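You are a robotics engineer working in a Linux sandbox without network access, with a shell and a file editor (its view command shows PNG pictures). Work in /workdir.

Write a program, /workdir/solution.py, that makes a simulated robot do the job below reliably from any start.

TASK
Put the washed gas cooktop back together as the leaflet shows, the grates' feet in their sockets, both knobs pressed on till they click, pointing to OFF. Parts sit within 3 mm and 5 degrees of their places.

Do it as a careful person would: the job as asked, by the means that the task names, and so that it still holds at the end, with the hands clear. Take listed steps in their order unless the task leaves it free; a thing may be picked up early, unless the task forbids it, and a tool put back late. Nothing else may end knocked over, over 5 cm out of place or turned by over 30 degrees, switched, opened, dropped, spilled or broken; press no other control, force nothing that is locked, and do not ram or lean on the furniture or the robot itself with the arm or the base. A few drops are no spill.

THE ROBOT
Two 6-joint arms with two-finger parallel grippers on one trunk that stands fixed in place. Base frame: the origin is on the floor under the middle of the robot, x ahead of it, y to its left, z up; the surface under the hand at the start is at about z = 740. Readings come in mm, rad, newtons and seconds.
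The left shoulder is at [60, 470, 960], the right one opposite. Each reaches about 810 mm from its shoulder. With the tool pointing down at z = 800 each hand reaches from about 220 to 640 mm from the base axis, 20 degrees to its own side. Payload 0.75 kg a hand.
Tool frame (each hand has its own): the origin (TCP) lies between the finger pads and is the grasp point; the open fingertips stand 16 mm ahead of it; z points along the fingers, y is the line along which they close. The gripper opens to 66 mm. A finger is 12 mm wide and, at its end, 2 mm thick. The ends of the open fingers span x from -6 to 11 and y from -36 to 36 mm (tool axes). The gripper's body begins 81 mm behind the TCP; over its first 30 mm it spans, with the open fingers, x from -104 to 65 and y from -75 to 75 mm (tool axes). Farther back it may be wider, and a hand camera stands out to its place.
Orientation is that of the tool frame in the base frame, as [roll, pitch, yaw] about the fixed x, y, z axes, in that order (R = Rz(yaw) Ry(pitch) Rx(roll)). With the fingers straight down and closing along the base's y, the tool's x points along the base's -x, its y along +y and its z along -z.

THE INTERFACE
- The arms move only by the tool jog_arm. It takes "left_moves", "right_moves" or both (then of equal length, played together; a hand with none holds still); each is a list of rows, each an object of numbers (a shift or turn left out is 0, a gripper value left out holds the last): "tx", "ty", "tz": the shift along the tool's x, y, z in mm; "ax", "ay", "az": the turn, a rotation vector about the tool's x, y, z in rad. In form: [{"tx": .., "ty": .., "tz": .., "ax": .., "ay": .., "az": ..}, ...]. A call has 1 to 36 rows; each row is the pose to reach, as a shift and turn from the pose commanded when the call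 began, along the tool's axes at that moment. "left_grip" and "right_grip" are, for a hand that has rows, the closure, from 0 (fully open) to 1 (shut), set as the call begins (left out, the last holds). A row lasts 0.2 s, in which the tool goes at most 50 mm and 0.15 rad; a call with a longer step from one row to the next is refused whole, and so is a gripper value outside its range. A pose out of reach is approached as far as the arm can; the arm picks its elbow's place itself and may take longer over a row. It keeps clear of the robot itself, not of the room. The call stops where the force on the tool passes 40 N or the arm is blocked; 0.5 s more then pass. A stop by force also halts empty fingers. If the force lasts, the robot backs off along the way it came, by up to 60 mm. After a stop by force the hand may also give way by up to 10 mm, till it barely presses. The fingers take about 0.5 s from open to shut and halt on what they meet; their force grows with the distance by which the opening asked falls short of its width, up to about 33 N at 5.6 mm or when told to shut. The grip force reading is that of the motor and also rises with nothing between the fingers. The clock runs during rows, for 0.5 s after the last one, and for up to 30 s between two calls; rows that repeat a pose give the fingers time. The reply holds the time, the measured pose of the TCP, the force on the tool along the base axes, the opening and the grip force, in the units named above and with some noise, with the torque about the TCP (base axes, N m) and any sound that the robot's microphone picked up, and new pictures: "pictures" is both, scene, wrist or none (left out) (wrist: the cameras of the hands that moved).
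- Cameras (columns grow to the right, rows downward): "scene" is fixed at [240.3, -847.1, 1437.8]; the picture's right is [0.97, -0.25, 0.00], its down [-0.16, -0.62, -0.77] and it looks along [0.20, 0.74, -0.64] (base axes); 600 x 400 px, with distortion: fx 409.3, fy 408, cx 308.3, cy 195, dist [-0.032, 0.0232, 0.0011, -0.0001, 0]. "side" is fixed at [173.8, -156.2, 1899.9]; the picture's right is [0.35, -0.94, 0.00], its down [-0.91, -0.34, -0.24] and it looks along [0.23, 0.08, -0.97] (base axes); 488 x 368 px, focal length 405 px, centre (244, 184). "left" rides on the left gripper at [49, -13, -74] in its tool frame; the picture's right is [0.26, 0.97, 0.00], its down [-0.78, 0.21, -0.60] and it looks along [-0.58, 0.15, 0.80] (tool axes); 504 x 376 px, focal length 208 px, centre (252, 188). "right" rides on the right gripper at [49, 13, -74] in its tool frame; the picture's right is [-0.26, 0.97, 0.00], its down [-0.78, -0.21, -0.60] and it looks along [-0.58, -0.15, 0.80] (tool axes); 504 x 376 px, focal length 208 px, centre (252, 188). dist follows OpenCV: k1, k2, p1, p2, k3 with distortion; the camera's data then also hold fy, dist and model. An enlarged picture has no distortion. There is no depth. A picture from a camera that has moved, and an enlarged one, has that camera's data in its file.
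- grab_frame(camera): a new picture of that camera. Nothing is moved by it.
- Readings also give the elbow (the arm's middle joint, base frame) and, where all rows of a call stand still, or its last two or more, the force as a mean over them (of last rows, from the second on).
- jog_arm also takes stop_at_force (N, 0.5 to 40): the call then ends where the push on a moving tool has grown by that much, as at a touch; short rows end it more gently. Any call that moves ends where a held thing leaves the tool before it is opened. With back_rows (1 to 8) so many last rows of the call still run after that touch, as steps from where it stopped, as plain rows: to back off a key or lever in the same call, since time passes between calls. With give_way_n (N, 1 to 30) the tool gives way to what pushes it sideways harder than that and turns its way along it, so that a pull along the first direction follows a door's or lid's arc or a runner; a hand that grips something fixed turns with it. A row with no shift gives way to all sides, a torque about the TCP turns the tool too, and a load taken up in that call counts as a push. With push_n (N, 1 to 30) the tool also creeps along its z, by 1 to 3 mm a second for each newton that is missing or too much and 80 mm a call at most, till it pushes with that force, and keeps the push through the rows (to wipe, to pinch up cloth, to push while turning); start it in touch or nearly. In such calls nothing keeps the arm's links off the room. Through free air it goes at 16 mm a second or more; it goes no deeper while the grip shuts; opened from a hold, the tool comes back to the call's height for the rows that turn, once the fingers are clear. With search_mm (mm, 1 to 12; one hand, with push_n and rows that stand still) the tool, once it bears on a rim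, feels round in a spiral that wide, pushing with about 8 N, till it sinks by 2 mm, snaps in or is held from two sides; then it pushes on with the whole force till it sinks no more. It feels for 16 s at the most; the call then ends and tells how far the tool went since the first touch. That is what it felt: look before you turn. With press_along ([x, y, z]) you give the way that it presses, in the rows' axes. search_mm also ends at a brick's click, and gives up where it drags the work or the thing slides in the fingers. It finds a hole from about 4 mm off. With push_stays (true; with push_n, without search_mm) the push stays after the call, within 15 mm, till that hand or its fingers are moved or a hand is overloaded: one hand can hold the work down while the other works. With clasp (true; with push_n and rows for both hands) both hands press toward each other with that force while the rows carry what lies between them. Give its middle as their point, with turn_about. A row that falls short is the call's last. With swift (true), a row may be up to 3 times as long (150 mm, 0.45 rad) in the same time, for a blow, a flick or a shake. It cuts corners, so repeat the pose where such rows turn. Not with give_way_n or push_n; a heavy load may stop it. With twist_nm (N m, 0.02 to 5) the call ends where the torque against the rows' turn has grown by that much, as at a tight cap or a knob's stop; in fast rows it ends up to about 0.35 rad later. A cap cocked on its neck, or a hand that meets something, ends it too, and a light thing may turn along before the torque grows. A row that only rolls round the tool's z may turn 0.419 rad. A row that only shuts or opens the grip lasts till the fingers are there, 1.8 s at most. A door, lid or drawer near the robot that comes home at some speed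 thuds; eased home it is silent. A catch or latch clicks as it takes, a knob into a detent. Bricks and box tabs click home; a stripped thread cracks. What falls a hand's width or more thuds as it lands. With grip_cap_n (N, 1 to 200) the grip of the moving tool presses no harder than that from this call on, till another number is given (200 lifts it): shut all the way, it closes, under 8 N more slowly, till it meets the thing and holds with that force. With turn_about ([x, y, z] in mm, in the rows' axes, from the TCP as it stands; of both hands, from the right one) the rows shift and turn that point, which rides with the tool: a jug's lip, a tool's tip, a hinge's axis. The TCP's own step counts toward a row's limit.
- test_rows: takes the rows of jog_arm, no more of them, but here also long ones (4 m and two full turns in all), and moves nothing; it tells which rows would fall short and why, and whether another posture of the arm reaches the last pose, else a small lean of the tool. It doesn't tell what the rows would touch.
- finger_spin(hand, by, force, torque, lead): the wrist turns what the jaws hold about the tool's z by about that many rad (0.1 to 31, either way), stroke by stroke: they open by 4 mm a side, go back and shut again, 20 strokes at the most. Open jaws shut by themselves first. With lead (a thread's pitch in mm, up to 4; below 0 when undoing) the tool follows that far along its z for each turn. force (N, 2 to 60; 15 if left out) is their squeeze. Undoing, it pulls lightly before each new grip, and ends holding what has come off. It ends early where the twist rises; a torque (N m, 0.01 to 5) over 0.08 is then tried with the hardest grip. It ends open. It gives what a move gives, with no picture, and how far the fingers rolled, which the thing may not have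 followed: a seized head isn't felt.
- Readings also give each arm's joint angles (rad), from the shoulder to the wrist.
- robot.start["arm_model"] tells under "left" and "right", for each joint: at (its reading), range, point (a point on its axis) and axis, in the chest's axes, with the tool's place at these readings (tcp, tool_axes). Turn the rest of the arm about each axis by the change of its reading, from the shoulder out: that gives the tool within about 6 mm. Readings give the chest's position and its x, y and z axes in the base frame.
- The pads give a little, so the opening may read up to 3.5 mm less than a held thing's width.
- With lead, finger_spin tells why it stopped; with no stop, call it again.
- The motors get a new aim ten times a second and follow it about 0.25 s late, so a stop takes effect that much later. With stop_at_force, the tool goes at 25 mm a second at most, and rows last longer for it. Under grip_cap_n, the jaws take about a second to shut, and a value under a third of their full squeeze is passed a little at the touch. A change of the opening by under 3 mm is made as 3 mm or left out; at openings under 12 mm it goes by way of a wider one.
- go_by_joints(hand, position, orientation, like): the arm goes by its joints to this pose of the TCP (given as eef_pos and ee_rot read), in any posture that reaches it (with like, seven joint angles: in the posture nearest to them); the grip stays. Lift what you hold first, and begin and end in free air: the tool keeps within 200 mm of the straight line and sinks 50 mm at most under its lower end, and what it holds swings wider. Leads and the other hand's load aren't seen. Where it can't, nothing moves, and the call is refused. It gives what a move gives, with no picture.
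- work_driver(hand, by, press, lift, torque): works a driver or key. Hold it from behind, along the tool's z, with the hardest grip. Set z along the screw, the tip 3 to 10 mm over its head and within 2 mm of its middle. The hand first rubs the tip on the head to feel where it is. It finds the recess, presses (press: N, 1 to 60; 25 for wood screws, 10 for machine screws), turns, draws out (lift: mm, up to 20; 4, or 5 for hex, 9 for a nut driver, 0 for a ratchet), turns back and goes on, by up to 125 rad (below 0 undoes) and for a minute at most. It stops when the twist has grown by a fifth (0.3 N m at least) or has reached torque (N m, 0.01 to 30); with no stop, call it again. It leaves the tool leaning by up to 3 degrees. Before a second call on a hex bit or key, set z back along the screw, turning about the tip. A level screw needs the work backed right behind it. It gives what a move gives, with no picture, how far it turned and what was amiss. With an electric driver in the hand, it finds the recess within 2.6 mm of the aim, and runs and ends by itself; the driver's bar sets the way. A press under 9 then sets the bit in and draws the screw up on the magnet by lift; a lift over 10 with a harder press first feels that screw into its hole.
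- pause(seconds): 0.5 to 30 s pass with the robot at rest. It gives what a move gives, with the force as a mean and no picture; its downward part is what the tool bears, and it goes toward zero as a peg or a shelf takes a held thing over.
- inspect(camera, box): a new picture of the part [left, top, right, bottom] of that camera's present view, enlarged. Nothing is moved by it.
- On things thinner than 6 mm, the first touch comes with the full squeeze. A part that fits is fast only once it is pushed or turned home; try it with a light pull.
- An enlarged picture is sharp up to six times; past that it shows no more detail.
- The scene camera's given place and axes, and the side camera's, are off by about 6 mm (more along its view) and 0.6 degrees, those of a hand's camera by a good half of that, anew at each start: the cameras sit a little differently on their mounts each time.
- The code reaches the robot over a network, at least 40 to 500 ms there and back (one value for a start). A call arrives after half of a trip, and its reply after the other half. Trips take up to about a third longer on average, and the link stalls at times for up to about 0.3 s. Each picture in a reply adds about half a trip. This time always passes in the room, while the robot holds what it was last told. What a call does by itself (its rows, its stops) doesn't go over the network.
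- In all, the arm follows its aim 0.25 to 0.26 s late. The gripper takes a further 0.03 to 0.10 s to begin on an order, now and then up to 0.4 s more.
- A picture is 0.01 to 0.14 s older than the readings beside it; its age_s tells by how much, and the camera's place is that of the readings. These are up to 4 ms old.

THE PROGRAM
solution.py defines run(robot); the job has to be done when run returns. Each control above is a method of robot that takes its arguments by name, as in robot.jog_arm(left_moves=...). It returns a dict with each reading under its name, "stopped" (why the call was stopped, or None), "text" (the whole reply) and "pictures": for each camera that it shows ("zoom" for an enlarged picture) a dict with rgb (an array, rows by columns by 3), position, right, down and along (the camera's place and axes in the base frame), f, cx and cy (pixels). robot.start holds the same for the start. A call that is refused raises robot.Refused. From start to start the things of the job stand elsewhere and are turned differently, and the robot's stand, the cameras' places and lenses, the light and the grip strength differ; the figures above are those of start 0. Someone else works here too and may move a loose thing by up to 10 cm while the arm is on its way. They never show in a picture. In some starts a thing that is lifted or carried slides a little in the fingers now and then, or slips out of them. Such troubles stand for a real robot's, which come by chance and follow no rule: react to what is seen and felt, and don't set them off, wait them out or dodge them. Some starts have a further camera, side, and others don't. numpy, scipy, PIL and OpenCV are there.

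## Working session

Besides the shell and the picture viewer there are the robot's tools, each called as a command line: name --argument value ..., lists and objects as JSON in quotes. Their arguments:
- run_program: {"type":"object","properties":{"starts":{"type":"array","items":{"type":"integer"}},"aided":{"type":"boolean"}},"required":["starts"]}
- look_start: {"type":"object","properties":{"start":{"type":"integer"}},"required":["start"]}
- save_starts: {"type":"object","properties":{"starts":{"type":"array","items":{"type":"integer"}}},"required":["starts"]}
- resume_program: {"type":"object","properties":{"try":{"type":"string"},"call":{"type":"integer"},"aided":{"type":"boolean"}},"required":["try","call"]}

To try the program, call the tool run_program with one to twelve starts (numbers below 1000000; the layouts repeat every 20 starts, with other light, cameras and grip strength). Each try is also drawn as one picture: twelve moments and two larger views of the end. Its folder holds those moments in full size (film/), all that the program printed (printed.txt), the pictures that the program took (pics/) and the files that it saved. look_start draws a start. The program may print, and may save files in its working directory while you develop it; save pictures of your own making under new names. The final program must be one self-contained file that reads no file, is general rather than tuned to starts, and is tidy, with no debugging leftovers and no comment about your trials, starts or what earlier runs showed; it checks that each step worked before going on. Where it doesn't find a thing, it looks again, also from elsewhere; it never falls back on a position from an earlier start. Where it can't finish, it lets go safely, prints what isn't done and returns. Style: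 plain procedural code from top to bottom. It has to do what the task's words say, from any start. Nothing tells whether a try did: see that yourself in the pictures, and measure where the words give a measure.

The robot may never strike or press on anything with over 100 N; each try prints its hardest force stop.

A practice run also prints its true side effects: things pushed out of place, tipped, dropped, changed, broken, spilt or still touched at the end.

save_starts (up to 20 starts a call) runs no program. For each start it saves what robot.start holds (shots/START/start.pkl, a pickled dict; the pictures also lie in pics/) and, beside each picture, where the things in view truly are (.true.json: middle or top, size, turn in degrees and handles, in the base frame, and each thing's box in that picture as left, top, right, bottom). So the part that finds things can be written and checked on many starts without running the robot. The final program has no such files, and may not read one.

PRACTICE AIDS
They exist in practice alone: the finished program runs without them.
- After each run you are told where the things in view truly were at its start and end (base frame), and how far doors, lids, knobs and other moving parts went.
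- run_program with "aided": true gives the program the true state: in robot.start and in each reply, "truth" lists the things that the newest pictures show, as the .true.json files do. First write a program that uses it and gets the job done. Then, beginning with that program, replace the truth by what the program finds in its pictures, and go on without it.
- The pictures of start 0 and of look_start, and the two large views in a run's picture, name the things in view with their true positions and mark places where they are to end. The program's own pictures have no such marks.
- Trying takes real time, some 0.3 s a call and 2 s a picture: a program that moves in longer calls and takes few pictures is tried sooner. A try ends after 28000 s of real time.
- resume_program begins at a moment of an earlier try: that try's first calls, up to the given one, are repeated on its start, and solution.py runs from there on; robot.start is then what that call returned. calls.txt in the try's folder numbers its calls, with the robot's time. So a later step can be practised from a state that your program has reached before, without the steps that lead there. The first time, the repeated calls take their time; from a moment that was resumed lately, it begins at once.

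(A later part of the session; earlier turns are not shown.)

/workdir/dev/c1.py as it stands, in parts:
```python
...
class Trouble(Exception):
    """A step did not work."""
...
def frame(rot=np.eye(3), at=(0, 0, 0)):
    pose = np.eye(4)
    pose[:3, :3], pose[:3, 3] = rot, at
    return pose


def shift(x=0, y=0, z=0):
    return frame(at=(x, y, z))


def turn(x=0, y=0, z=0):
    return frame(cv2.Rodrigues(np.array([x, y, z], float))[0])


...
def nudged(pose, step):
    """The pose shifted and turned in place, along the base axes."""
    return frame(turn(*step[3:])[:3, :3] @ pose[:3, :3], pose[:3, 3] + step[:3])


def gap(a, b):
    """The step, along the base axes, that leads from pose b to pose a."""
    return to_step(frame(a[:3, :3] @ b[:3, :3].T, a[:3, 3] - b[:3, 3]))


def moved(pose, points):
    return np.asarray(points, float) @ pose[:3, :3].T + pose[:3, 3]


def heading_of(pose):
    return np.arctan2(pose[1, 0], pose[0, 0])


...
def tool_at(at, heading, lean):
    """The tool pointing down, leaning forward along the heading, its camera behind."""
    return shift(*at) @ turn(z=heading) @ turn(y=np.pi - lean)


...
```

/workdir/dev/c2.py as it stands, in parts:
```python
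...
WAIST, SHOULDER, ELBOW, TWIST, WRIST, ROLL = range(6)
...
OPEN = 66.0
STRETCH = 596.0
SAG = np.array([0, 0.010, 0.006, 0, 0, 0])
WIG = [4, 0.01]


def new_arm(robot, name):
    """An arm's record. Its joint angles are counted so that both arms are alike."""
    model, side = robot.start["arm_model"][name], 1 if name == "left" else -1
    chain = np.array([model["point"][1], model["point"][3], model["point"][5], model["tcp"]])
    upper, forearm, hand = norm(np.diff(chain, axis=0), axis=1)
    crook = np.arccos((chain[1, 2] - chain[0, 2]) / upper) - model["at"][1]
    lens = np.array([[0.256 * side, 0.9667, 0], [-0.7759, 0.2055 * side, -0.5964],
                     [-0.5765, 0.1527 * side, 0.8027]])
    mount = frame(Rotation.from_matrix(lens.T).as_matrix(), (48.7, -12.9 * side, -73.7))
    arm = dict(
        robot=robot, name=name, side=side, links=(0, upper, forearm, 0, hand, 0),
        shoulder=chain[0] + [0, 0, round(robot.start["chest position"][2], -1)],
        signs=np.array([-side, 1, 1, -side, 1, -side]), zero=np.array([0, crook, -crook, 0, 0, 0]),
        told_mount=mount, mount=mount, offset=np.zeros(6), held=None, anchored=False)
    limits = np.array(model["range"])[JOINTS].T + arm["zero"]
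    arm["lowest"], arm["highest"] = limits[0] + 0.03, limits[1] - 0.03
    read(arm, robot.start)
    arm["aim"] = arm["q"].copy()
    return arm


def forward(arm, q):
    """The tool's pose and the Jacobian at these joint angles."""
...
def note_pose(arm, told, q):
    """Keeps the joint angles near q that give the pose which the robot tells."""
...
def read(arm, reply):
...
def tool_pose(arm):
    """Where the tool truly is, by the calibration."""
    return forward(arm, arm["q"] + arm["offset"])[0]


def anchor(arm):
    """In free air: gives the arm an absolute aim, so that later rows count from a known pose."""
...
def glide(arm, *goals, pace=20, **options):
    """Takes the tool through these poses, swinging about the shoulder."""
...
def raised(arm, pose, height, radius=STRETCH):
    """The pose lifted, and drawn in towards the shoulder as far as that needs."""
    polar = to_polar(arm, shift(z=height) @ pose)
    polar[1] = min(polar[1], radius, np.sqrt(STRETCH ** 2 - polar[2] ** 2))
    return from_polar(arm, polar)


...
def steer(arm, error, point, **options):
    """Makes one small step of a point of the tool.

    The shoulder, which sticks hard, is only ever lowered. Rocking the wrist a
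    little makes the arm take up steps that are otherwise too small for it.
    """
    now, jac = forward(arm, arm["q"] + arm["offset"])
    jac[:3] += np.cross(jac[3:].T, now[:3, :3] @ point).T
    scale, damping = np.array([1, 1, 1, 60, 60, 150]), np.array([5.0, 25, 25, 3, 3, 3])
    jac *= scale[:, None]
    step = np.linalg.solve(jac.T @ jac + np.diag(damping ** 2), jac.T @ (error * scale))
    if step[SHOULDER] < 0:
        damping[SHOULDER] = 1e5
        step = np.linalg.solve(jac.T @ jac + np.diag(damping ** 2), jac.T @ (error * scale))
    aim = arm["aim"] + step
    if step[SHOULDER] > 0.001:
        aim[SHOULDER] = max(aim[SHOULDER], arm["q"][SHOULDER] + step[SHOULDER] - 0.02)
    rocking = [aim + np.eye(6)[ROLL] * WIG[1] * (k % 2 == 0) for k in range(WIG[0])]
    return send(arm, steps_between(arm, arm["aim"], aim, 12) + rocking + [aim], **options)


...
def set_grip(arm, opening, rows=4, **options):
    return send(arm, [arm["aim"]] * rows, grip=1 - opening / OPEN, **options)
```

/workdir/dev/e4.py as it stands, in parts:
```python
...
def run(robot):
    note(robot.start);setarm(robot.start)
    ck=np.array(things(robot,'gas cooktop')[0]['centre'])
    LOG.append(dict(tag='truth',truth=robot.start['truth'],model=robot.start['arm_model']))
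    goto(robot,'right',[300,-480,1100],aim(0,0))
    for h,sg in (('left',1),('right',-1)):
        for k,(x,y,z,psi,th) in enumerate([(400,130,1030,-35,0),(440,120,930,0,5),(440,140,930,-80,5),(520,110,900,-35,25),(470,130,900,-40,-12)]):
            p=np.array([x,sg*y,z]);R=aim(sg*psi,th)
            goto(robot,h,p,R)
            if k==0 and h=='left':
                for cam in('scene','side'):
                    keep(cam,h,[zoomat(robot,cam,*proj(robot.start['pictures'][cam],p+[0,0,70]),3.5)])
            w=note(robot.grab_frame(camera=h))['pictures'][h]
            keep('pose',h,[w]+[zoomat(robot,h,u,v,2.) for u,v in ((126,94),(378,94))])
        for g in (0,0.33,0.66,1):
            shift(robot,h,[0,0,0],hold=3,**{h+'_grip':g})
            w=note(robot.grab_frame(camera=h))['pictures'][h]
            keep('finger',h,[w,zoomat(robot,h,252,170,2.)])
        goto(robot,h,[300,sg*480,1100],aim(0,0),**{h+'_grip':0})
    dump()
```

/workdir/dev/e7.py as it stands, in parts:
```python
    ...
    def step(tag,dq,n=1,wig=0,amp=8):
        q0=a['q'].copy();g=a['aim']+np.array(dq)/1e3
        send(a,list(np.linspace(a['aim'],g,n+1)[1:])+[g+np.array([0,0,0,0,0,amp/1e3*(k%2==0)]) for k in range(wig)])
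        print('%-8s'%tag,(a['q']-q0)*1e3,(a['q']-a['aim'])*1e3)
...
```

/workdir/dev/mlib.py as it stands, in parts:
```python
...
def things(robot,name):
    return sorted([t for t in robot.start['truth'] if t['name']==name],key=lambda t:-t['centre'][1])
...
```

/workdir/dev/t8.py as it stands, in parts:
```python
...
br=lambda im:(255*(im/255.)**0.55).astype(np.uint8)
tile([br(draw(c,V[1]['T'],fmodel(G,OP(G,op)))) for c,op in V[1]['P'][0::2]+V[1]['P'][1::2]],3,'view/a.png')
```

```bash
cd /workdir; python3 - <<'EOF'
s=open('dev/c2.py').read()
s=s.replace("WIG = [4, 0.01]\n","")
s=s.replace("[aim + np.eye(6)[ROLL] * WIG[1] * (k % 2 == 0) for k in range(WIG[0])]","[aim + 0.006 * np.eye(6)[ROLL], aim] * 5")
open('dev/c2.py','w').write(s)
EOF
cat > dev/c3.py <<'EOF'


# ---------------------------------------------------------------- shapes
# A shape is a list of convex pieces. A piece's tone names the colour mix in which
# it is darker than what lies round it; pieces with no tone only hide things.

TABLE, DECK = 740.0, 802.0
BURNERS = {"left": (-100, 30), "right": (100, 30)}
VALVES = {"left": (-100, -97), "right": (100, -97)}
FOOT = 77.0
TONES = {"black": (1, 0, 0), "grey": (0.33, 0.33, 0.33), "white": (0, 0, -1), "brass": (0, -0.6, 1),
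         "red": (-0.6, 1, 0), "steel": (1, 0, -1), "wood": (-1, 0, 1)}


def piece(points, tone=None, solid=True, keep=None, spacing=4):
    return dict(points=np.array(points, float), tone=tone, solid=solid, keep=keep, spacing=spacing)


def lathe(profile, at=(0, 0), count=60):
    angles = np.arange(count) * 2 * np.pi / count
    return np.vstack([np.c_[at[0] + r * np.cos(angles), at[1] + r * np.sin(angles), np.full(count, z)]
                      for r, z in profile])


def block(low, high, rounding=0):
    ways = lathe([(np.cos(a), np.sin(a)) for a in np.radians(np.arange(-82.5, 90, 15))], count=24)
    ways = moved(turn(z=np.radians(7.5)), ways)
    corners = np.where(ways > 0, np.array(high) - rounding, np.array(low) + rounding)
    return np.unique(corners + rounding * ways, axis=0)


def cooktop_shape():
    shape = [piece(block((-200, -125, -60), (200, 125, 0), 5), "white", False, lambda p: p[:, 2] > -8, 12)]
    for side, (u, v) in BURNERS.items():
        for a, b in ((-1, -1), (-1, 1), (1, -1), (1, 1)):
            shape.append(piece(lathe([(9.35, 0), (9.35, 6.4), (9.05, 6.7)], (u + a * FOOT, v + b * FOOT), 36), "grey"))
        shape.append(piece(lathe([(19, 0), (19, 20), (17, 22)], (u, v)), "grey"))
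        shape.append(piece(lathe([(9, 0), (9, 2)], VALVES[side], 36), "grey", False))
        shape.append(piece(lathe([(3, 0), (3, 20), (1.5, 22)], VALVES[side], 12)))
    return shape


def finger_shape(opening):
    blade = [(8.91, -0.43, 14.92), (-0.87, -0.43, 14.73), (8.91, 1.32, 14.92), (-0.87, 1.32, 14.73),
             (20.8, 2.4, -45), (20.8, 28.1, -45), (-26.1, 6.6, -55), (-26.1, 10, -55)]
    root = np.vstack([lathe([(13, -1), (13, 34)], count=16)[:, [0, 2, 1]] + [21, 0, -58],
                      block((-28, 0, -75), (28, 34, -60))])
    shape = []
    for side in (-1, 1):
        shape.append(piece((np.array(blade) + [0, opening / 2, 0]) * [1, side, 1], "black",
                           keep=lambda p: p[:, 2] > np.where(p[:, 0] > 3, -25, -45)))
        shape.append(piece((root + [0, opening / 2, 0]) * [1, side, 1]))
    return shape


COOKTOP = cooktop_shape()


# ---------------------------------------------------------------- seeing


def photo(arm):
    """A picture from the arm's camera, with its true pose and the fingers blanked out."""
    told = arm["robot"].grab_frame(camera=arm["name"])["pictures"][arm["name"]]
    axes = Rotation.from_matrix(np.c_[told["right"], told["down"], told["along"]]).as_matrix()
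    note_pose(arm, frame(axes, told["position"]) @ inv(arm["told_mount"]), arm["q"])
    picture = dict(rgb=told["rgb"], f=told["f"], centre=np.array([told["cx"], told["cy"]]), q=arm["q"],
                   pose=tool_pose(arm) @ arm["mount"], hidden=np.zeros(told["rgb"].shape[:2], np.uint8))
    return hiding(picture, [(finger_shape(arm["opening"]), tool_pose(arm))])


def pixels(picture, seen):
    return seen[..., :2] / np.maximum(seen[..., 2:], 3) * picture["f"] + picture["centre"]


def hiding(picture, things, margin=4):
    """The picture with these (shape, pose) pairs blanked out."""
    hidden = np.zeros_like(picture["hidden"])
    for shape, pose in things:
        for part in shape:
            seen = moved(inv(picture["pose"]) @ pose, part["points"])
            if part["solid"] and seen[:, 2].max() > 3:
                cv2.fillConvexPoly(hidden, cv2.convexHull(pixels(picture, seen).astype(np.int32)), 1)
    return dict(picture, hidden=picture["hidden"] | cv2.dilate(hidden, np.ones((2 * margin + 1,) * 2, np.uint8)))


def toned(picture, tone):
    if tone not in picture:
        picture[tone] = cv2.GaussianBlur(picture["rgb"].astype(np.float32) @ np.float32(TONES[tone]), (0, 0), 0.8)
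    return picture[tone]


def outline(picture, shape, pose):
    """Points on the shape's visible outlines: their pieces, places in the shape, pixels and normals."""
    view, found, covers = inv(picture["pose"]) @ pose, [np.zeros((0, 8))], []
    for index, part in enumerate(shape):
        seen = moved(view, part["points"])
        if seen[:, 2].min() < 8:
            continue
        flat = pixels(picture, seen)
        first = cv2.convexHull(flat.astype(np.float32), returnPoints=False).ravel()
        second = np.roll(first, -1)
        edges = flat[second] - flat[first]
        lengths = norm(edges, axis=1) + 1e-9
        normals, ends = np.c_[edges[:, 1], -edges[:, 0]] / lengths[:, None], np.cumsum(lengths)
        if part["solid"]:
            covers.append((index, normals, (flat[first] * normals).sum(1)))
        if part["tone"]:
            along = np.arange(0.5, ends[-1], np.clip(ends[-1] / 12, 2, part["spacing"]))
            edge = np.searchsorted(ends, along)
            share = ((along - ends[edge]) / lengths[edge] + 1)[:, None]
            near, far = seen[first[edge], 2:], seen[second[edge], 2:]
            true_share = share * near / (share * near + (1 - share) * far)
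            places = part["points"][first[edge]] * (1 - true_share) + part["points"][second[edge]] * true_share
            rows = np.c_[np.full(len(edge), index), places, flat[first[edge]] + share * edges[edge], normals[edge]]
            found.append(rows[part["keep"](places)] if part["keep"] else rows)
    rows = np.vstack(found)
    rows = rows[((rows[:, 4:6] > 4) & (rows[:, 4:6] < np.array(picture["hidden"].shape[::-1]) - 4)).all(1)]
    rows = rows[picture["hidden"][rows[:, 5].astype(int), rows[:, 4].astype(int)] == 0]
    for index, normals, levels in covers:
        rows = rows[(rows[:, 0] == index) | ((rows[:, 4:6] @ normals.T - levels).max(1) > 2.5)]
    return rows[:, 0].astype(int), rows[:, 1:4], rows[:, 4:6], rows[:, 6:]


def find_edges(picture, tones, spots, normals, reach):
    """How far out along each normal the picture's edge lies, and how strong it is."""
    out = np.arange(-reach - 1, reach + 1.01, 0.5)
    across = np.array([-1, 0, 1])[:, None, None, None] * (normals[:, None, ::-1] * [-1, 1])
    probes = spots[:, None] + out[:, None] * normals[:, None] + across - 0.5
    values = np.zeros(probes.shape[1:3])
    for tone in set(tones):
        at = probes[:, tones == tone]
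        values[tones == tone] = map_coordinates(toned(picture, tone), [at[..., 1], at[..., 0]], order=1,
                                                mode="nearest").mean(0)
    slope, out, each = values[:, 2:] - values[:, :-2], out[1:-1], np.arange(len(spots))
    peaks = np.where((slope[:, 1:-1] >= slope[:, :-2]) & (slope[:, 1:-1] >= slope[:, 2:]), slope[:, 1:-1], 0)
    best = np.argmax(peaks * (1 - 0.5 * (out[1:-1] / reach) ** 2), 1) + 1
    before, peak, after = slope[each, best - 1], slope[each, best], slope[each, best + 1]
    fine = np.clip(0.5 * (before - after) / np.minimum(before - 2 * peak + after, -1e-6), -1, 1)
    return out[best] + 0.5 * fine, peaks[each, best - 1]


def fit(pictures, shape, start, slack, reaches=(10, 6, 4, 3)):
    """Moves a shape from its start pose until its outlines lie on the pictures' edges.

    slack tells how far it may well be off, as a step. Returns the pose and the share
    of the outlines that have an edge under them.
    """
    pose, prior = start, np.diag(1 / np.square(slack))
    for reach in reaches:
        matches, count = [], 0
        for picture in pictures:
            parts, places, spots, normals = outline(picture, shape, pose)
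            if len(parts):
                offs, strengths = find_edges(picture, np.array([shape[k]["tone"] for k in parts]), spots, normals, reach)
                good, count = strengths > 3, count + len(parts)
                matches.append((picture, places[good], (spots + offs[:, None] * normals)[good], normals[good]))
        if count < 12:
            return start, 0.0
        for sharpness in (2, 3, 4, 6):
            slopes, errors = [], []
            for picture, places, edges, normals in matches:
                seen = moved(inv(picture["pose"]) @ pose, places)
                errors.append(((edges - pixels(picture, seen)) * normals).sum(1))
                pull = np.c_[normals, -(normals * seen[:, :2]).sum(1) / seen[:, 2]] * picture["f"] / seen[:, 2:]
                pull = pull @ picture["pose"][:3, :3].T
                slopes.append(np.c_[pull, np.cross(places @ pose[:3, :3].T, pull)])
            slopes, errors = np.vstack(slopes), np.concatenate(errors)
            weights = 1 / (1 + (errors / max(0.7, reach / sharpness)) ** 2) ** 2
            pose = nudged(pose, np.linalg.solve(slopes.T @ (slopes * weights[:, None]) + prior,
                                                slopes.T @ (weights * errors) - prior @ gap(pose, start)))
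    return pose, (abs(errors) < 1).sum() / count


def directions(image, blur):
    """The image's slopes, cut down to about unit length at clear edges."""
    image = cv2.GaussianBlur(image, (0, 0), blur)
    slopes = np.array([cv2.Sobel(image, cv2.CV_32F, 1, 0), cv2.Sobel(image, cv2.CV_32F, 0, 1)]) / 8
    return slopes / (norm(slopes, axis=0) + 8 / blur)


def slid(picture, shape, pose, reach=25):
    """The pose swung about the camera to where the outlines best meet the picture's edges."""
    parts, _, spots, normals = outline(picture, shape, pose)
    if not len(parts):
        return pose
    fields = {tone: np.pad(directions(toned(picture, tone), 1.5), ((0, 0), (reach, reach), (reach, reach)))
              for tone in {shape[k]["tone"] for k in parts}}
    votes = 0
    for k, (u, v), normal in zip(parts, spots.astype(int), normals):
        window = fields[shape[k]["tone"]][:, v:v + 2 * reach + 1, u:u + 2 * reach + 1]
        votes = votes + np.maximum(0, np.tensordot(normal, window, 1)) ** 2
    move = np.array(np.unravel_index(votes.argmax(), votes.shape))[::-1] - reach
    old, new = (np.r_[(spots.mean(0) + m - picture["centre"]) / picture["f"], 1] for m in (0, move))
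    return picture["pose"] @ turn(*np.cross(old / norm(old), new / norm(new))) @ inv(picture["pose"]) @ pose


def candidates(picture, shape, base, level, headings, count):
    """Likely poses of a shape that stands at height base, from a plan view cut at level above it."""
    cell, reach = 2.0, 480
    corner = picture["pose"][:2, 3] + 150 * picture["pose"][:2, 2] - reach
    ticks = (np.arange(2 * reach / cell) + 0.5) * cell
    ground = np.dstack([*np.meshgrid(corner[0] + ticks, corner[1] + ticks), np.full((len(ticks),) * 2, base + level)])
    seen = moved(inv(picture["pose"]), ground)
    at = np.float32(pixels(picture, seen) - 0.5)
    shown = (cv2.remap(1 - picture["hidden"], at, None, cv2.INTER_NEAREST) > 0) & (seen[..., 2] > 20)
    shown = cv2.erode(np.uint8(shown), np.ones((3, 3), np.uint8))
    tones = {part["tone"] for part in shape} - {None}
    fields = {tone: np.float32(directions(cv2.remap(toned(picture, tone), at, None, cv2.INTER_LINEAR), 1.5) * shown)
              for tone in tones}
    half = int(max(norm(part["points"][:, :2], axis=1).max() for part in shape) / cell) + 6
    above = dict(pose=shift(z=-1e5), f=1e5 / cell, centre=np.array([half + 0.5] * 2),
                 hidden=np.zeros((2 * half + 1,) * 2, np.uint8))
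    votes = np.zeros((len(headings), *shown.shape), np.float32)
    for vote, heading in zip(votes, headings):
        parts, _, spots, normals = outline(above, shape, turn(z=heading))
        for tone in tones:
            mine = np.array([shape[k]["tone"] == tone for k in parts])
            for axis in (0, 1):
                stamp = np.zeros(above["hidden"].shape, np.float32)
                np.add.at(stamp, tuple(spots[mine, ::-1].astype(int).T), normals[mine, axis] / len(parts))
                vote += cv2.filter2D(fields[tone][axis], -1, stamp, borderType=cv2.BORDER_CONSTANT)
    best, poses = votes.max(0), []
    while len(poses) < count and best.max() > 0.15:
        v, u = np.unravel_index(best.argmax(), best.shape)
        poses.append(shift(*ground[v, u, :2], base) @ turn(z=headings[votes[:, v, u].argmax()]))
        cv2.circle(best, (int(u), int(v)), 12, 0, -1)
    return poses


# ---------------------------------------------------------------- calibration

LOOSE = (12, 12, 12, 0.05, 0.05, 0.05)
CALIBRATION_VIEWS = ((400, 130, 1030, -35, 0), (440, 120, 930, 0, 5), (440, 140, 930, -80, 5),
                     (520, 110, 900, -35, 25), (470, 40, 930, -45, 15), (340, 220, 960, -20, 20))


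def view_pose(arm, view):
    """A view given for the left arm, in mm and degrees, as a pose of this arm."""
    x, y, z, heading, lean = view
    return tool_at((x, y * arm["side"], z), np.radians(heading) * arm["side"], np.radians(lean))


def park(arm):
    travel(arm, view_pose(arm, (280, 500, 1080, 0, 10)))


def travel(arm, goal, floor=930):
    """Takes the hand to a pose with the tool above floor on the way, drawn in where it swings far."""
    start = tool_pose(arm)
    far = norm(start[:2, 3] - goal[:2, 3]) > 120
    ways = [raised(arm, pose, max(0, floor - pose[2, 3]), radius)
            for pose, radius in ((start, STRETCH), (start, 440), (goal, 440), (goal, STRETCH))]
    reply = glide(arm, *(ways if far else ways[::3]), goal, pace=28)
    if reply["stopped"]:
        raise Trouble("the %s arm was stopped on its way: %s" % (arm["name"], reply["stopped"]))
    if not arm["anchored"]:
        anchor(arm)


def sight_fingers(arm):
    """Finds from the fingers' outlines how the camera truly sits on the hand."""
    mounts = []
    for opening in (20, OPEN):
        set_grip(arm, opening)
        picture, fingers = photo(arm), finger_shape(arm["opening"])
        picture["hidden"][:] = 0
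        pose, score = fit([picture], fingers, slid(picture, fingers, tool_pose(arm)), (6, 6, 6, 0.01, 0.01, 0.01))
        if score > 0.5:
            mounts.append(inv(pose) @ picture["pose"])
            arm["mount"] = nudged(mounts[0], gap(mounts[-1], mounts[0]) / 2)
    arm["mount_slack"] = 0.4 if mounts else 4


def sight_cooktop(picture, expected=None):
    """The cooktop's pose as this picture shows it, or None."""
    tries = [] if expected is None else [slid(picture, COOKTOP, expected)]
    for search in (False, True):
        if search:
            tries = candidates(picture, COOKTOP, DECK, 3, np.radians(np.arange(-120, -59, 3)), 4)
        fits = [fit([picture], COOKTOP, pose, LOOSE, (12, 8, 5, 3, 3)) for pose in tries]
        pose, score = max(fits, key=lambda f: f[1], default=(None, 0))
        if score > 0.65:
            return pose
    return None


def calibrate(world):
    """Finds the cooktop, the joints' zero errors and the cameras' mounts, all from views of the cooktop."""
    arms, sights = world["arms"], []
    for index, arm in enumerate(arms):
        pose = None
        for view in CALIBRATION_VIEWS:
            travel(arm, view_pose(arm, view))
            if "mount_slack" not in arm:
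                sight_fingers(arm)
            picture = photo(arm)
            found = sight_cooktop(picture, pose)
            if found is not None:
                pose = found
                sights.append((index, picture["q"], inv(picture["pose"]) @ pose))
        park(arm)
        if sum(sight[0] == index for sight in sights) < 3:
            raise Trouble("the %s camera does not find the cooktop" % arm["name"])

    def errors(x):
        cooktop, out = shift(x[24], x[25], DECK) @ turn(z=x[26]), []
        for index, q, seen in sights:
            arm, own = arms[index], x[12 * index:12 * index + 12]
            camera = forward(arm, q + own[:6])[0] @ nudged(arm["mount"], own[6:])
            out.append(gap(cooktop @ inv(seen), camera) / np.repeat([0.4, 0.0013], 3))
        slacks = [np.r_[[0.04] * 6, [arm["mount_slack"]] * 3, [0.005] * 3] for arm in arms]
        return np.r_[np.ravel(out), x[:24] / np.ravel(slacks)]

    x = least_squares(errors, np.r_[np.zeros(24), pose[:2, 3], heading_of(pose)], x_scale="jac").x
    x = least_squares(errors, x, x_scale="jac", loss="soft_l1", f_scale=2).x
    for arm, own in zip(arms, x[:24].reshape(2, 12)):
        arm["offset"], arm["mount"] = own[:6], nudged(arm["mount"], own[6:])
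    world["cooktop"] = shift(x[24], x[25], DECK) @ turn(z=x[26])
    trace("calibrated", len(sights), np.degrees(x[:6]), np.degrees(x[12:18]), x[24:26], np.degrees(x[26]), np.sqrt(np.mean(errors(x) ** 2)))
EOF
cat > dev/dbg.py <<'EOF'


import pickle
np.set_printoptions(precision=1,suppress=True,linewidth=200)
PICS=[]
def trace(*a):
    print(*[round(float(x),2) if isinstance(x,(float,np.floating)) else x for x in a])
def truth(src,name):
    return sorted([t for t in src['truth'] if t['name']==name],key=lambda t:-t['centre'][1])
def keep(tag,p,**k):
    PICS.append(dict({x:p[x] for x in('rgb','f','centre','pose','hidden','q') if x in p},tag=tag,**k))
def dump():
    pickle.dump(PICS,open('pics.pkl','wb'))
def zoom(arm,p,at,k):
    u,v=pixels(p,moved(inv(p['pose']),at));w,h=504/k,376/k
    u=np.clip(u-w/2,0,504-w);v=np.clip(v-h/2,0,376-h)
    z=arm['robot'].inspect(camera=arm['name'],box=[int(u),int(v),int(u+w),int(v+h)])['pictures']['zoom']
    return dict(rgb=z['rgb'],f=z['f'],centre=np.array([z['cx'],z['cy']]),pose=p['pose'],hidden=np.zeros(z['rgb'].shape[:2],np.uint8))
EOF
cat > dev/e8.py <<'EOF'


def run(robot):
    world=dict(arms=[new_arm(robot,h) for h in('left','right')])
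    for a in world['arms']: park(a)
    calibrate(world)
    t=truth(robot.start,'gas cooktop')[0];print('truth',moved(shift(*t['centre'])@turn(z=np.radians(t['yaw'])),[0,-12,0]),t['yaw'])
    keep('truth',{},truth=robot.start['truth'],cooktop=world['cooktop'])
    for a in world['arms']:
        for v in ((240,110,1060,0,5),(240,430,1060,0,5),(430,560,1060,10,10),(500,330,1060,0,10)):
            travel(a,view_pose(a,v));keep('survey',photo(a),hand=a['name'])
        park(a)
    dump()
EOF
cat dev/c1.py dev/c2.py dev/c3.py dev/dbg.py dev/e8.py > solution.py; python3 -c "import solution"
```

```text
(no output)
```

run_program --starts '[0,9]' --aided true

```text
start 0: the program ran to its end; ended at 131 s after 56 calls; force stops 0; side effects: none; picture: runs/013_start0/film.png
truly, at the start (base frame, mm): gas cooktop middle [512.0, -2.0, 782.0], turned -89.0 degrees; drip bowl middle [353.0, 293.0, 750.0], turned 105.0 degrees; large burner head middle [318.0, -143.0, 753.0], turned 168.0 degrees; large burner cap middle [293.0, 59.0, 747.0], turned 57.0 degrees; pan grate middle [652.0, 339.0, 768.0], turned 66.0 degrees; drip bowl middle [374.0, -361.0, 750.0], turned -105.0 degrees; small burner head middle [328.0, 161.0, 753.0], turned -77.0 degrees; small burner cap middle [249.0, -58.0, 747.0], turned 134.0 degrees; pan grate middle [615.0, -345.0, 768.0], turned 165.0 degrees; burner knob middle [520.0, 501.0, 753.0], turned 80.0 degrees; burner knob middle [420.0, -483.0, 753.0], turned 20.0 degrees
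truly, at the end (base frame, mm): gas cooktop middle [512.0, -2.0, 782.0], turned -89.0 degrees; drip bowl middle [353.0, 293.0, 750.0], turned 105.0 degrees; large burner head middle [318.0, -143.0, 753.0], turned 168.0 degrees; large burner cap middle [293.0, 59.0, 747.0], turned 57.0 degrees; pan grate middle [652.0, 339.0, 768.0], turned 66.0 degrees; drip bowl middle [374.0, -361.0, 750.0], turned -105.0 degrees; small burner head middle [328.0, 161.0, 753.0], turned -77.0 degrees; small burner cap middle [249.0, -58.0, 747.0], turned 134.0 degrees; pan grate middle [615.0, -345.0, 768.0], turned 165.0 degrees; burner knob middle [520.0, 501.0, 753.0], turned 80.0 degrees; burner knob middle [420.0, -483.0, 753.0], turned 20.0 degrees
calibrated 12 [-0.2  0.1 -0.5  2.1  0.7  2.4] [-0.3 -0.1 -0.2  1.3 -0.7  1.7] [503.8   0.8] -89.37 1.66
truth [500.   -2.2 782. ] -89.0

start 9: the program ran to its end; ended at 139 s after 56 calls; force stops 0; side effects: none; picture: runs/013_start9/film.png
truly, at the start (base frame, mm): gas cooktop middle [569.0, 17.0, 782.0], turned -88.0 degrees; drip bowl middle [391.0, 311.0, 750.0], turned -94.0 degrees; large burner head middle [370.0, -160.0, 753.0], turned 27.0 degrees; large burner cap middle [344.0, 88.0, 747.0], turned -93.0 degrees; pan grate middle [630.0, 419.0, 768.0], turned 123.0 degrees; drip bowl middle [382.0, -306.0, 750.0], turned -103.0 degrees; small burner head middle [436.0, 429.0, 753.0], turned 22.0 degrees; small burner cap middle [374.0, -42.0, 747.0], turned 16.0 degrees; pan grate middle [595.0, -319.0, 768.0], turned -66.0 degrees; burner knob middle [364.0, 490.0, 753.0], turned 88.0 degrees; burner knob middle [354.0, -470.0, 753.0], turned -25.0 degrees
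truly, at the end (base frame, mm): gas cooktop middle [569.0, 17.0, 782.0], turned -88.0 degrees; drip bowl middle [391.0, 311.0, 750.0], turned -94.0 degrees; large burner head middle [370.0, -160.0, 753.0], turned 27.0 degrees; large burner cap middle [344.0, 88.0, 747.0], turned -93.0 degrees; pan grate middle [630.0, 419.0, 768.0], turned 123.0 degrees; drip bowl middle [382.0, -306.0, 750.0], turned -103.0 degrees; small burner head middle [436.0, 429.0, 753.0], turned 22.0 degrees; small burner cap middle [374.0, -42.0, 747.0], turned 16.0 degrees; pan grate middle [595.0, -319.0, 768.0], turned -66.0 degrees; burner knob middle [364.0, 490.0, 753.0], turned 88.0 degrees; burner knob middle [354.0, -470.0, 753.0], turned -25.0 degrees
calibrated 12 [ 0.6 -0.1 -0.2  0.   1.6  0.4] [ 0.1  0.8 -1.8  0.3  0.6  2.1] [559.1  23.2] -86.73 3.04
truth [557.   16.6 782. ] -88.0
```

```bash
cd /workdir; python3 - <<'EOF'
s=open('dev/c3.py').read()
s=s.replace('''            found = sight_cooktop(picture, pose)
''','''            found = sight_cooktop(picture, pose)
            keep("cal", picture, hand=index, found=found, mount=arm["mount"], aim=arm["aim"])
''')
open('dev/c3.py','w').write(s)
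EOF
cat dev/c1.py dev/c2.py dev/c3.py dev/dbg.py dev/e8.py > solution.py
cat > dev/vw.py <<'EOF'
import sys;sys.path.insert(0,'/workdir')
import solution as S,pickle,numpy as np,cv2
from solution import *
def draw(p,things,k=1,text=None):
    im=p['rgb'].copy();im[p['hidden']>0]=im[p['hidden']>0]*[1,1,.6]+[0,0,70]
    im=cv2.resize(im,None,fx=k,fy=k,interpolation=cv2.INTER_CUBIC)
    for sh,T in things:
        for x in outline(p,sh,T)[2]: cv2.circle(im,(int((x[0]*k-.5)*16),int((x[1]*k-.5)*16)),12,(0,255,0),-1,cv2.LINE_AA,4)
    if text: cv2.putText(im,text,(4,16),0,.5,(255,0,255),1)
    return im
def tile(ims,n,name='view/a.png'):
    H=max(i.shape[0] for i in ims); W=max(i.shape[1] for i in ims)
    g=np.zeros(((len(ims)+n-1)//n*H,n*W,3),np.uint8)
    for k,i in enumerate(ims): g[k//n*H:k//n*H+i.shape[0],k%n*W:k%n*W+i.shape[1]]=i
    cv2.imwrite(name,g[:,:,::-1])
def load(run): return pickle.load(open(f'/workdir/runs/{run}/pics.pkl','rb'))
def fake(s=0):
    class R: start=pickle.load(open(f'/workdir/shots/{s%20}/start.pkl','rb'))
    return [new_arm(R,h) for h in('left','right')]
EOF
```

```text
(no output)
```

run_program --starts '[9,12,5]' --aided true

```text
start 9: the program ran to its end; ended at 139 s after 56 calls; force stops 0; side effects: none; picture: runs/014_start9/film.png
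truly, at the start (base frame, mm): gas cooktop middle [569.0, 17.0, 782.0], turned -88.0 degrees; drip bowl middle [391.0, 311.0, 750.0], turned -94.0 degrees; large burner head middle [370.0, -160.0, 753.0], turned 27.0 degrees; large burner cap middle [344.0, 88.0, 747.0], turned -93.0 degrees; pan grate middle [630.0, 419.0, 768.0], turned 123.0 degrees; drip bowl middle [382.0, -306.0, 750.0], turned -103.0 degrees; small burner head middle [436.0, 429.0, 753.0], turned 22.0 degrees; small burner cap middle [374.0, -42.0, 747.0], turned 16.0 degrees; pan grate middle [595.0, -319.0, 768.0], turned -66.0 degrees; burner knob middle [364.0, 490.0, 753.0], turned 88.0 degrees; burner knob middle [354.0, -470.0, 753.0], turned -25.0 degrees
truly, at the end (base frame, mm): gas cooktop middle [569.0, 17.0, 782.0], turned -88.0 degrees; drip bowl middle [391.0, 311.0, 750.0], turned -94.0 degrees; large burner head middle [370.0, -160.0, 753.0], turned 27.0 degrees; large burner cap middle [344.0, 88.0, 747.0], turned -93.0 degrees; pan grate middle [630.0, 419.0, 768.0], turned 123.0 degrees; drip bowl middle [382.0, -306.0, 750.0], turned -103.0 degrees; small burner head middle [436.0, 429.0, 753.0], turned 22.0 degrees; small burner cap middle [374.0, -42.0, 747.0], turned 16.0 degrees; pan grate middle [595.0, -319.0, 768.0], turned -66.0 degrees; burner knob middle [364.0, 490.0, 753.0], turned 88.0 degrees; burner knob middle [354.0, -470.0, 753.0], turned -25.0 degrees
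calibrated 12 [ 0.7  0.2 -0.8  0.   2.  -0.1] [-0.1  1.1 -2.3  0.3  0.8  2.1] [561.   22.9] -86.87 4.26
truth [557.   16.6 782. ] -88.0

start 12: the program ran to its end; ended at 126 s after 56 calls; force stops 0; side effects: none; picture: runs/014_start12/film.png
truly, at the start (base frame, mm): gas cooktop middle [514.0, 2.0, 782.0], turned -87.0 degrees; drip bowl middle [348.0, 336.0, 750.0], turned 89.0 degrees; large burner head middle [297.0, -171.0, 753.0], turned -87.0 degrees; large burner cap middle [298.0, 88.0, 747.0], turned -72.0 degrees; pan grate middle [569.0, 425.0, 768.0], turned 112.0 degrees; drip bowl middle [363.0, -357.0, 750.0], turned 176.0 degrees; small burner head middle [282.0, 469.0, 753.0], turned -75.0 degrees; small burner cap middle [295.0, 8.0, 747.0], turned 9.0 degrees; pan grate middle [557.0, -332.0, 768.0], turned -102.0 degrees; burner knob middle [372.0, 455.0, 753.0], turned 8.0 degrees; burner knob middle [393.0, -478.0, 753.0], turned 83.0 degrees
truly, at the end (base frame, mm): gas cooktop middle [514.0, 2.0, 782.0], turned -87.0 degrees; drip bowl middle [348.0, 336.0, 750.0], turned 89.0 degrees; large burner head middle [297.0, -171.0, 753.0], turned -87.0 degrees; large burner cap middle [298.0, 88.0, 747.0], turned -72.0 degrees; pan grate middle [569.0, 425.0, 768.0], turned 112.0 degrees; drip bowl middle [363.0, -357.0, 750.0], turned 176.0 degrees; small burner head middle [282.0, 469.0, 753.0], turned -75.0 degrees; small burner cap middle [295.0, 8.0, 747.0], turned 9.0 degrees; pan grate middle [557.0, -332.0, 768.0], turned -102.0 degrees; burner knob middle [372.0, 455.0, 753.0], turned 8.0 degrees; burner knob middle [393.0, -478.0, 753.0], turned 83.0 degrees
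calibrated 12 [-0.7  0.  -0.3  1.6  0.2 -2.4] [-0.   0.3 -0.3 -0.6  1.4 -1. ] [500.7   0.6] -87.05 2.01
truth [502.    1.4 782. ] -87.0

start 5: the program ran to its end; ended at 147 s after 56 calls; force stops 0; side effects: none; picture: runs/014_start5/film.png
truly, at the start (base frame, mm): gas cooktop middle [586.0, -101.0, 782.0], turned -90.0 degrees; drip bowl middle [413.0, 269.0, 750.0], turned 21.0 degrees; large burner head middle [369.0, -278.0, 753.0], turned 139.0 degrees; large burner cap middle [334.0, -43.0, 747.0], turned 78.0 degrees; pan grate middle [631.0, 352.0, 768.0], turned 9.0 degrees; drip bowl middle [388.0, -452.0, 750.0], turned -82.0 degrees; small burner head middle [321.0, 38.0, 753.0], turned 9.0 degrees; small burner cap middle [339.0, -181.0, 747.0], turned -87.0 degrees; pan grate middle [679.0, -488.0, 768.0], turned -158.0 degrees; burner knob middle [558.0, 179.0, 753.0], turned -44.0 degrees; burner knob middle [510.0, -650.0, 753.0], turned -119.0 degrees
truly, at the end (base frame, mm): gas cooktop middle [586.0, -101.0, 782.0], turned -90.0 degrees; drip bowl middle [413.0, 269.0, 750.0], turned 21.0 degrees; large burner head middle [369.0, -278.0, 753.0], turned 139.0 degrees; large burner cap middle [334.0, -43.0, 747.0], turned 78.0 degrees; pan grate middle [631.0, 352.0, 768.0], turned 9.0 degrees; drip bowl middle [388.0, -452.0, 750.0], turned -82.0 degrees; small burner head middle [321.0, 38.0, 753.0], turned 9.0 degrees; small burner cap middle [339.0, -181.0, 747.0], turned -87.0 degrees; pan grate middle [679.0, -488.0, 768.0], turned -158.0 degrees; burner knob middle [558.0, 179.0, 753.0], turned -44.0 degrees; burner knob middle [510.0, -650.0, 753.0], turned -119.0 degrees
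calibrated 12 [-0.9  1.  -1.9  1.7 -0.4  0.3] [ 1.2  0.7 -1.3 -4.6  0.1  4.2] [ 582.6 -104.8] -89.7 3.01
truth [ 574. -101.  782.] -90.0
```

```bash
cd /workdir; cat > dev/a2.py <<'EOF'
from vw import *
np.set_printoptions(precision=2)
P=load('014_start9')
tile([draw(p,[(COOKTOP,p['found'])] if p['found'] is not None else []) for p in P if p['tag']=='cal'],4)
for s in (9,12,5):
  P=load(f'014_start{s}');A=fake(s)
  t=truth(P[12],'gas cooktop')[0];C0=shift(*t['centre'][:2],DECK)@turn(z=np.radians(t['yaw']))@shift(y=-12)
  for h in(0,1):
    D=[p for p in P if p['tag']=='cal' and p['hand']==h and p['found'] is not None];M=D[0]['mount']
    def res(x):
        C=nudged(C0,np.r_[x[12:14],0,0,0,x[14]])
        return np.r_[np.ravel([gap(C@inv(p['found'])@p['pose'],forward(A[h],p['q']+x[:6])[0]@nudged(M,x[6:12]))/np.repeat([.4,.0013],3) for p in D]),x[:6]/.04,x[6:9]/.4,x[9:12]/.005,x[12:14]/.4,x[14]/.006]
    r=least_squares(res,np.zeros(15),x_scale='jac')
    print(s,h,np.degrees(r.x[:6]),r.x[6:9],np.degrees(r.x[9:12]),r.x[12:14],np.degrees(r.x[14]))
    for p,e in zip(D,r.fun[:6*len(D)].reshape(-1,6)): print('   ',e[:3]*.4,np.degrees(e[3:]*.0013),p['q'])
EOF
python3 dev/a2.py
```

```text
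9 0 [ 0.09  0.07 -1.03  0.04  2.23  0.28] [ 0.85 -0.98 -2.19] [-0.36  0.26  0.3 ] [-0.53  0.47] 0.11455166676507367
    [ 1.63 -0.69  0.69] [ 0.07 -0.05  0.04] [-0.78  0.64  0.85  0.    1.65 -0.17]
    [ 1.13 -1.96  0.05] [ 0.17 -0.04 -0.01] [-0.77  0.75  0.99  0.06  1.33 -0.78]
    [ 0.59  1.37 -0.39] [-0.04 -0.11  0.04] [-0.69  0.71  1.09 -0.06  1.29  0.72]
    [-0.53 -0.1  -0.56] [-0.1  0.1 -0.1] [-0.67  0.77  1.11  0.03  0.81 -0.08]
    [ 0.08 -0.13  0.1 ] [-0.07  0.07 -0.02] [-0.8   0.91  0.75  0.    1.23 -0.02]
    [-2.36  1.04  1.32] [ 0.    0.1  -0.06] [-0.81  0.13  1.85  0.2   0.87 -0.56]
9 1 [-0.41  0.09 -0.61  0.47  0.26  1.13] [ 1.53 -0.37 -0.86] [-0.31 -0.2   0.34] [1.11 0.84] 1.5536848234366862
    [ 0.86 -1.21 -0.4 ] [-0.14 -0.17  0.02] [0.78 0.63 0.85 0.   1.66 0.18]
    [ 1.04 -0.75 -0.51] [ 0.14 -0.13  0.12] [ 0.77  0.74  0.99 -0.06  1.33  0.77]
    [ 0.99 -0.54 -0.89] [-0.24 -0.14  0.13] [ 0.7   0.71  1.09  0.06  1.28 -0.71]
    [ 0.19  0.95 -0.26] [0.32 0.18 0.26] [ 0.67  0.77  1.11 -0.03  0.81  0.07]
    [-0.67 -0.07 -0.48] [0.17 0.08 0.15] [ 0.81  0.91  0.74 -0.01  1.23  0.03]
    [-3.51  0.78  2.69] [-0.23 -0.02 -0.58] [ 0.81  0.13  1.85 -0.2   0.87  0.57]
12 0 [-0.56 -0.02 -0.2   1.58  0.16 -2.08] [ 0.33 -0.25 -0.83] [0.14 0.09 0.04] [-0.3   0.36] -0.1772568597019552
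    [ 1.06 -0.12  0.54] [-0.03  0.09  0.02] [-0.79  0.63  0.87  0.    1.64 -0.18]
    [ 0.37 -0.76  0.15] [ 0.05 -0.   -0.02] [-0.77  0.73  1.    0.06  1.33 -0.78]
    [0.43 0.34 0.06] [ 0.03 -0.05  0.04] [-0.69  0.7   1.09 -0.06  1.28  0.72]
    [-0.4  -0.22  0.11] [-0.01  0.14 -0.05] [-0.67  0.78  1.11  0.03  0.82 -0.08]
    [-0.14  0.05 -0.41] [-0.1  -0.08  0.  ] [-0.81  0.91  0.75  0.01  1.22 -0.03]
    [-1.01  0.36 -0.08] [ 0.06 -0.09  0.  ] [-0.81  0.13  1.85  0.2   0.87 -0.57]
12 1 [-0.08  0.35 -0.49 -0.6   1.47 -1.41] [ 0.39 -0.27 -0.94] [-0.36 -0.22  0.14] [-0.55 -0.63] 0.20371733970676498
    [0.72 0.92 0.95] [-0.05  0.2  -0.02] [ 0.79  0.63  0.87 -0.    1.65  0.17]
    [ 0.01  0.86 -0.05] [-0.02 -0.09  0.04] [ 0.77  0.75  0.99 -0.06  1.33  0.78]
    [ 0.96 -0.27  0.1 ] [-0.01 -0.01 -0.05] [ 0.7   0.7   1.09  0.05  1.28 -0.71]
    [-0.01 -0.1   0.3 ] [0.05 0.01 0.  ] [ 0.68  0.78  1.1  -0.03  0.82  0.08]
    [ 0.07  0.12 -0.49] [ 0.04 -0.03  0.06] [ 0.81  0.91  0.73 -0.01  1.23  0.03]
    [-1.2  -0.91 -0.36] [-0.05 -0.08 -0.03] [ 0.81  0.13  1.85 -0.19  0.86  0.56]
5 0 [-0.91  0.   -0.18  1.71 -0.96  1.06] [ 0.02  0.26 -0.67] [ 0.23  0.46 -0.09] [ 1.15 -1.21] -0.43039875892543933
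    [-1.38 -0.95 -0.84] [ 0.04 -0.22 -0.08] [-0.78  0.63  0.88  0.    1.64 -0.17]
    [ 0.82  0.83 -0.67] [-0.08  0.01 -0.05] [-0.77  0.75  1.    0.06  1.32 -0.78]
    [-0.25 -0.39  0.37] [ 0.13 -0.05  0.04] [-0.69  0.71  1.09 -0.06  1.28  0.72]
    [ 0.65  0.76 -0.05] [-0.12  0.05 -0.03] [-0.67  0.78  1.11  0.03  0.81 -0.08]
    [-0.37  0.41 -1.2 ] [-0.    0.02 -0.13] [-0.81  0.92  0.73  0.01  1.23 -0.03]
    [-0.61  0.55  2.9 ] [-0.02  0.1   0.18] [-0.81  0.13  1.85  0.2   0.86 -0.57]
5 1 [ 1.9   0.04 -0.22 -4.6  -0.19  3.91] [ 1.21 -0.06 -0.22] [-0.29 -0.06  0.22] [1.05 0.55] 1.2939436120145047
    [-0.45 -0.16 -1.75] [ 0.06 -0.27  0.05] [ 0.78  0.63  0.86 -0.    1.65  0.17]
    [-0.05 -0.43 -0.37] [ 0.07 -0.15  0.09] [ 0.77  0.75  0.99 -0.06  1.34  0.78]
    [ 0.57 -0.2   0.5 ] [-0.11 -0.07  0.06] [ 0.7   0.71  1.08  0.06  1.29 -0.72]
    [ 0.37 -0.6   0.58] [0.06 0.21 0.1 ] [ 0.68  0.78  1.1  -0.03  0.82  0.07]
    [-0.27 -0.5  -0.28] [0.   0.09 0.12] [ 0.81  0.92  0.73 -0.01  1.23  0.03]
    [-1.21  1.33  1.24] [-0.09  0.09 -0.37] [ 0.81  0.13  1.84 -0.2   0.87  0.56]
```

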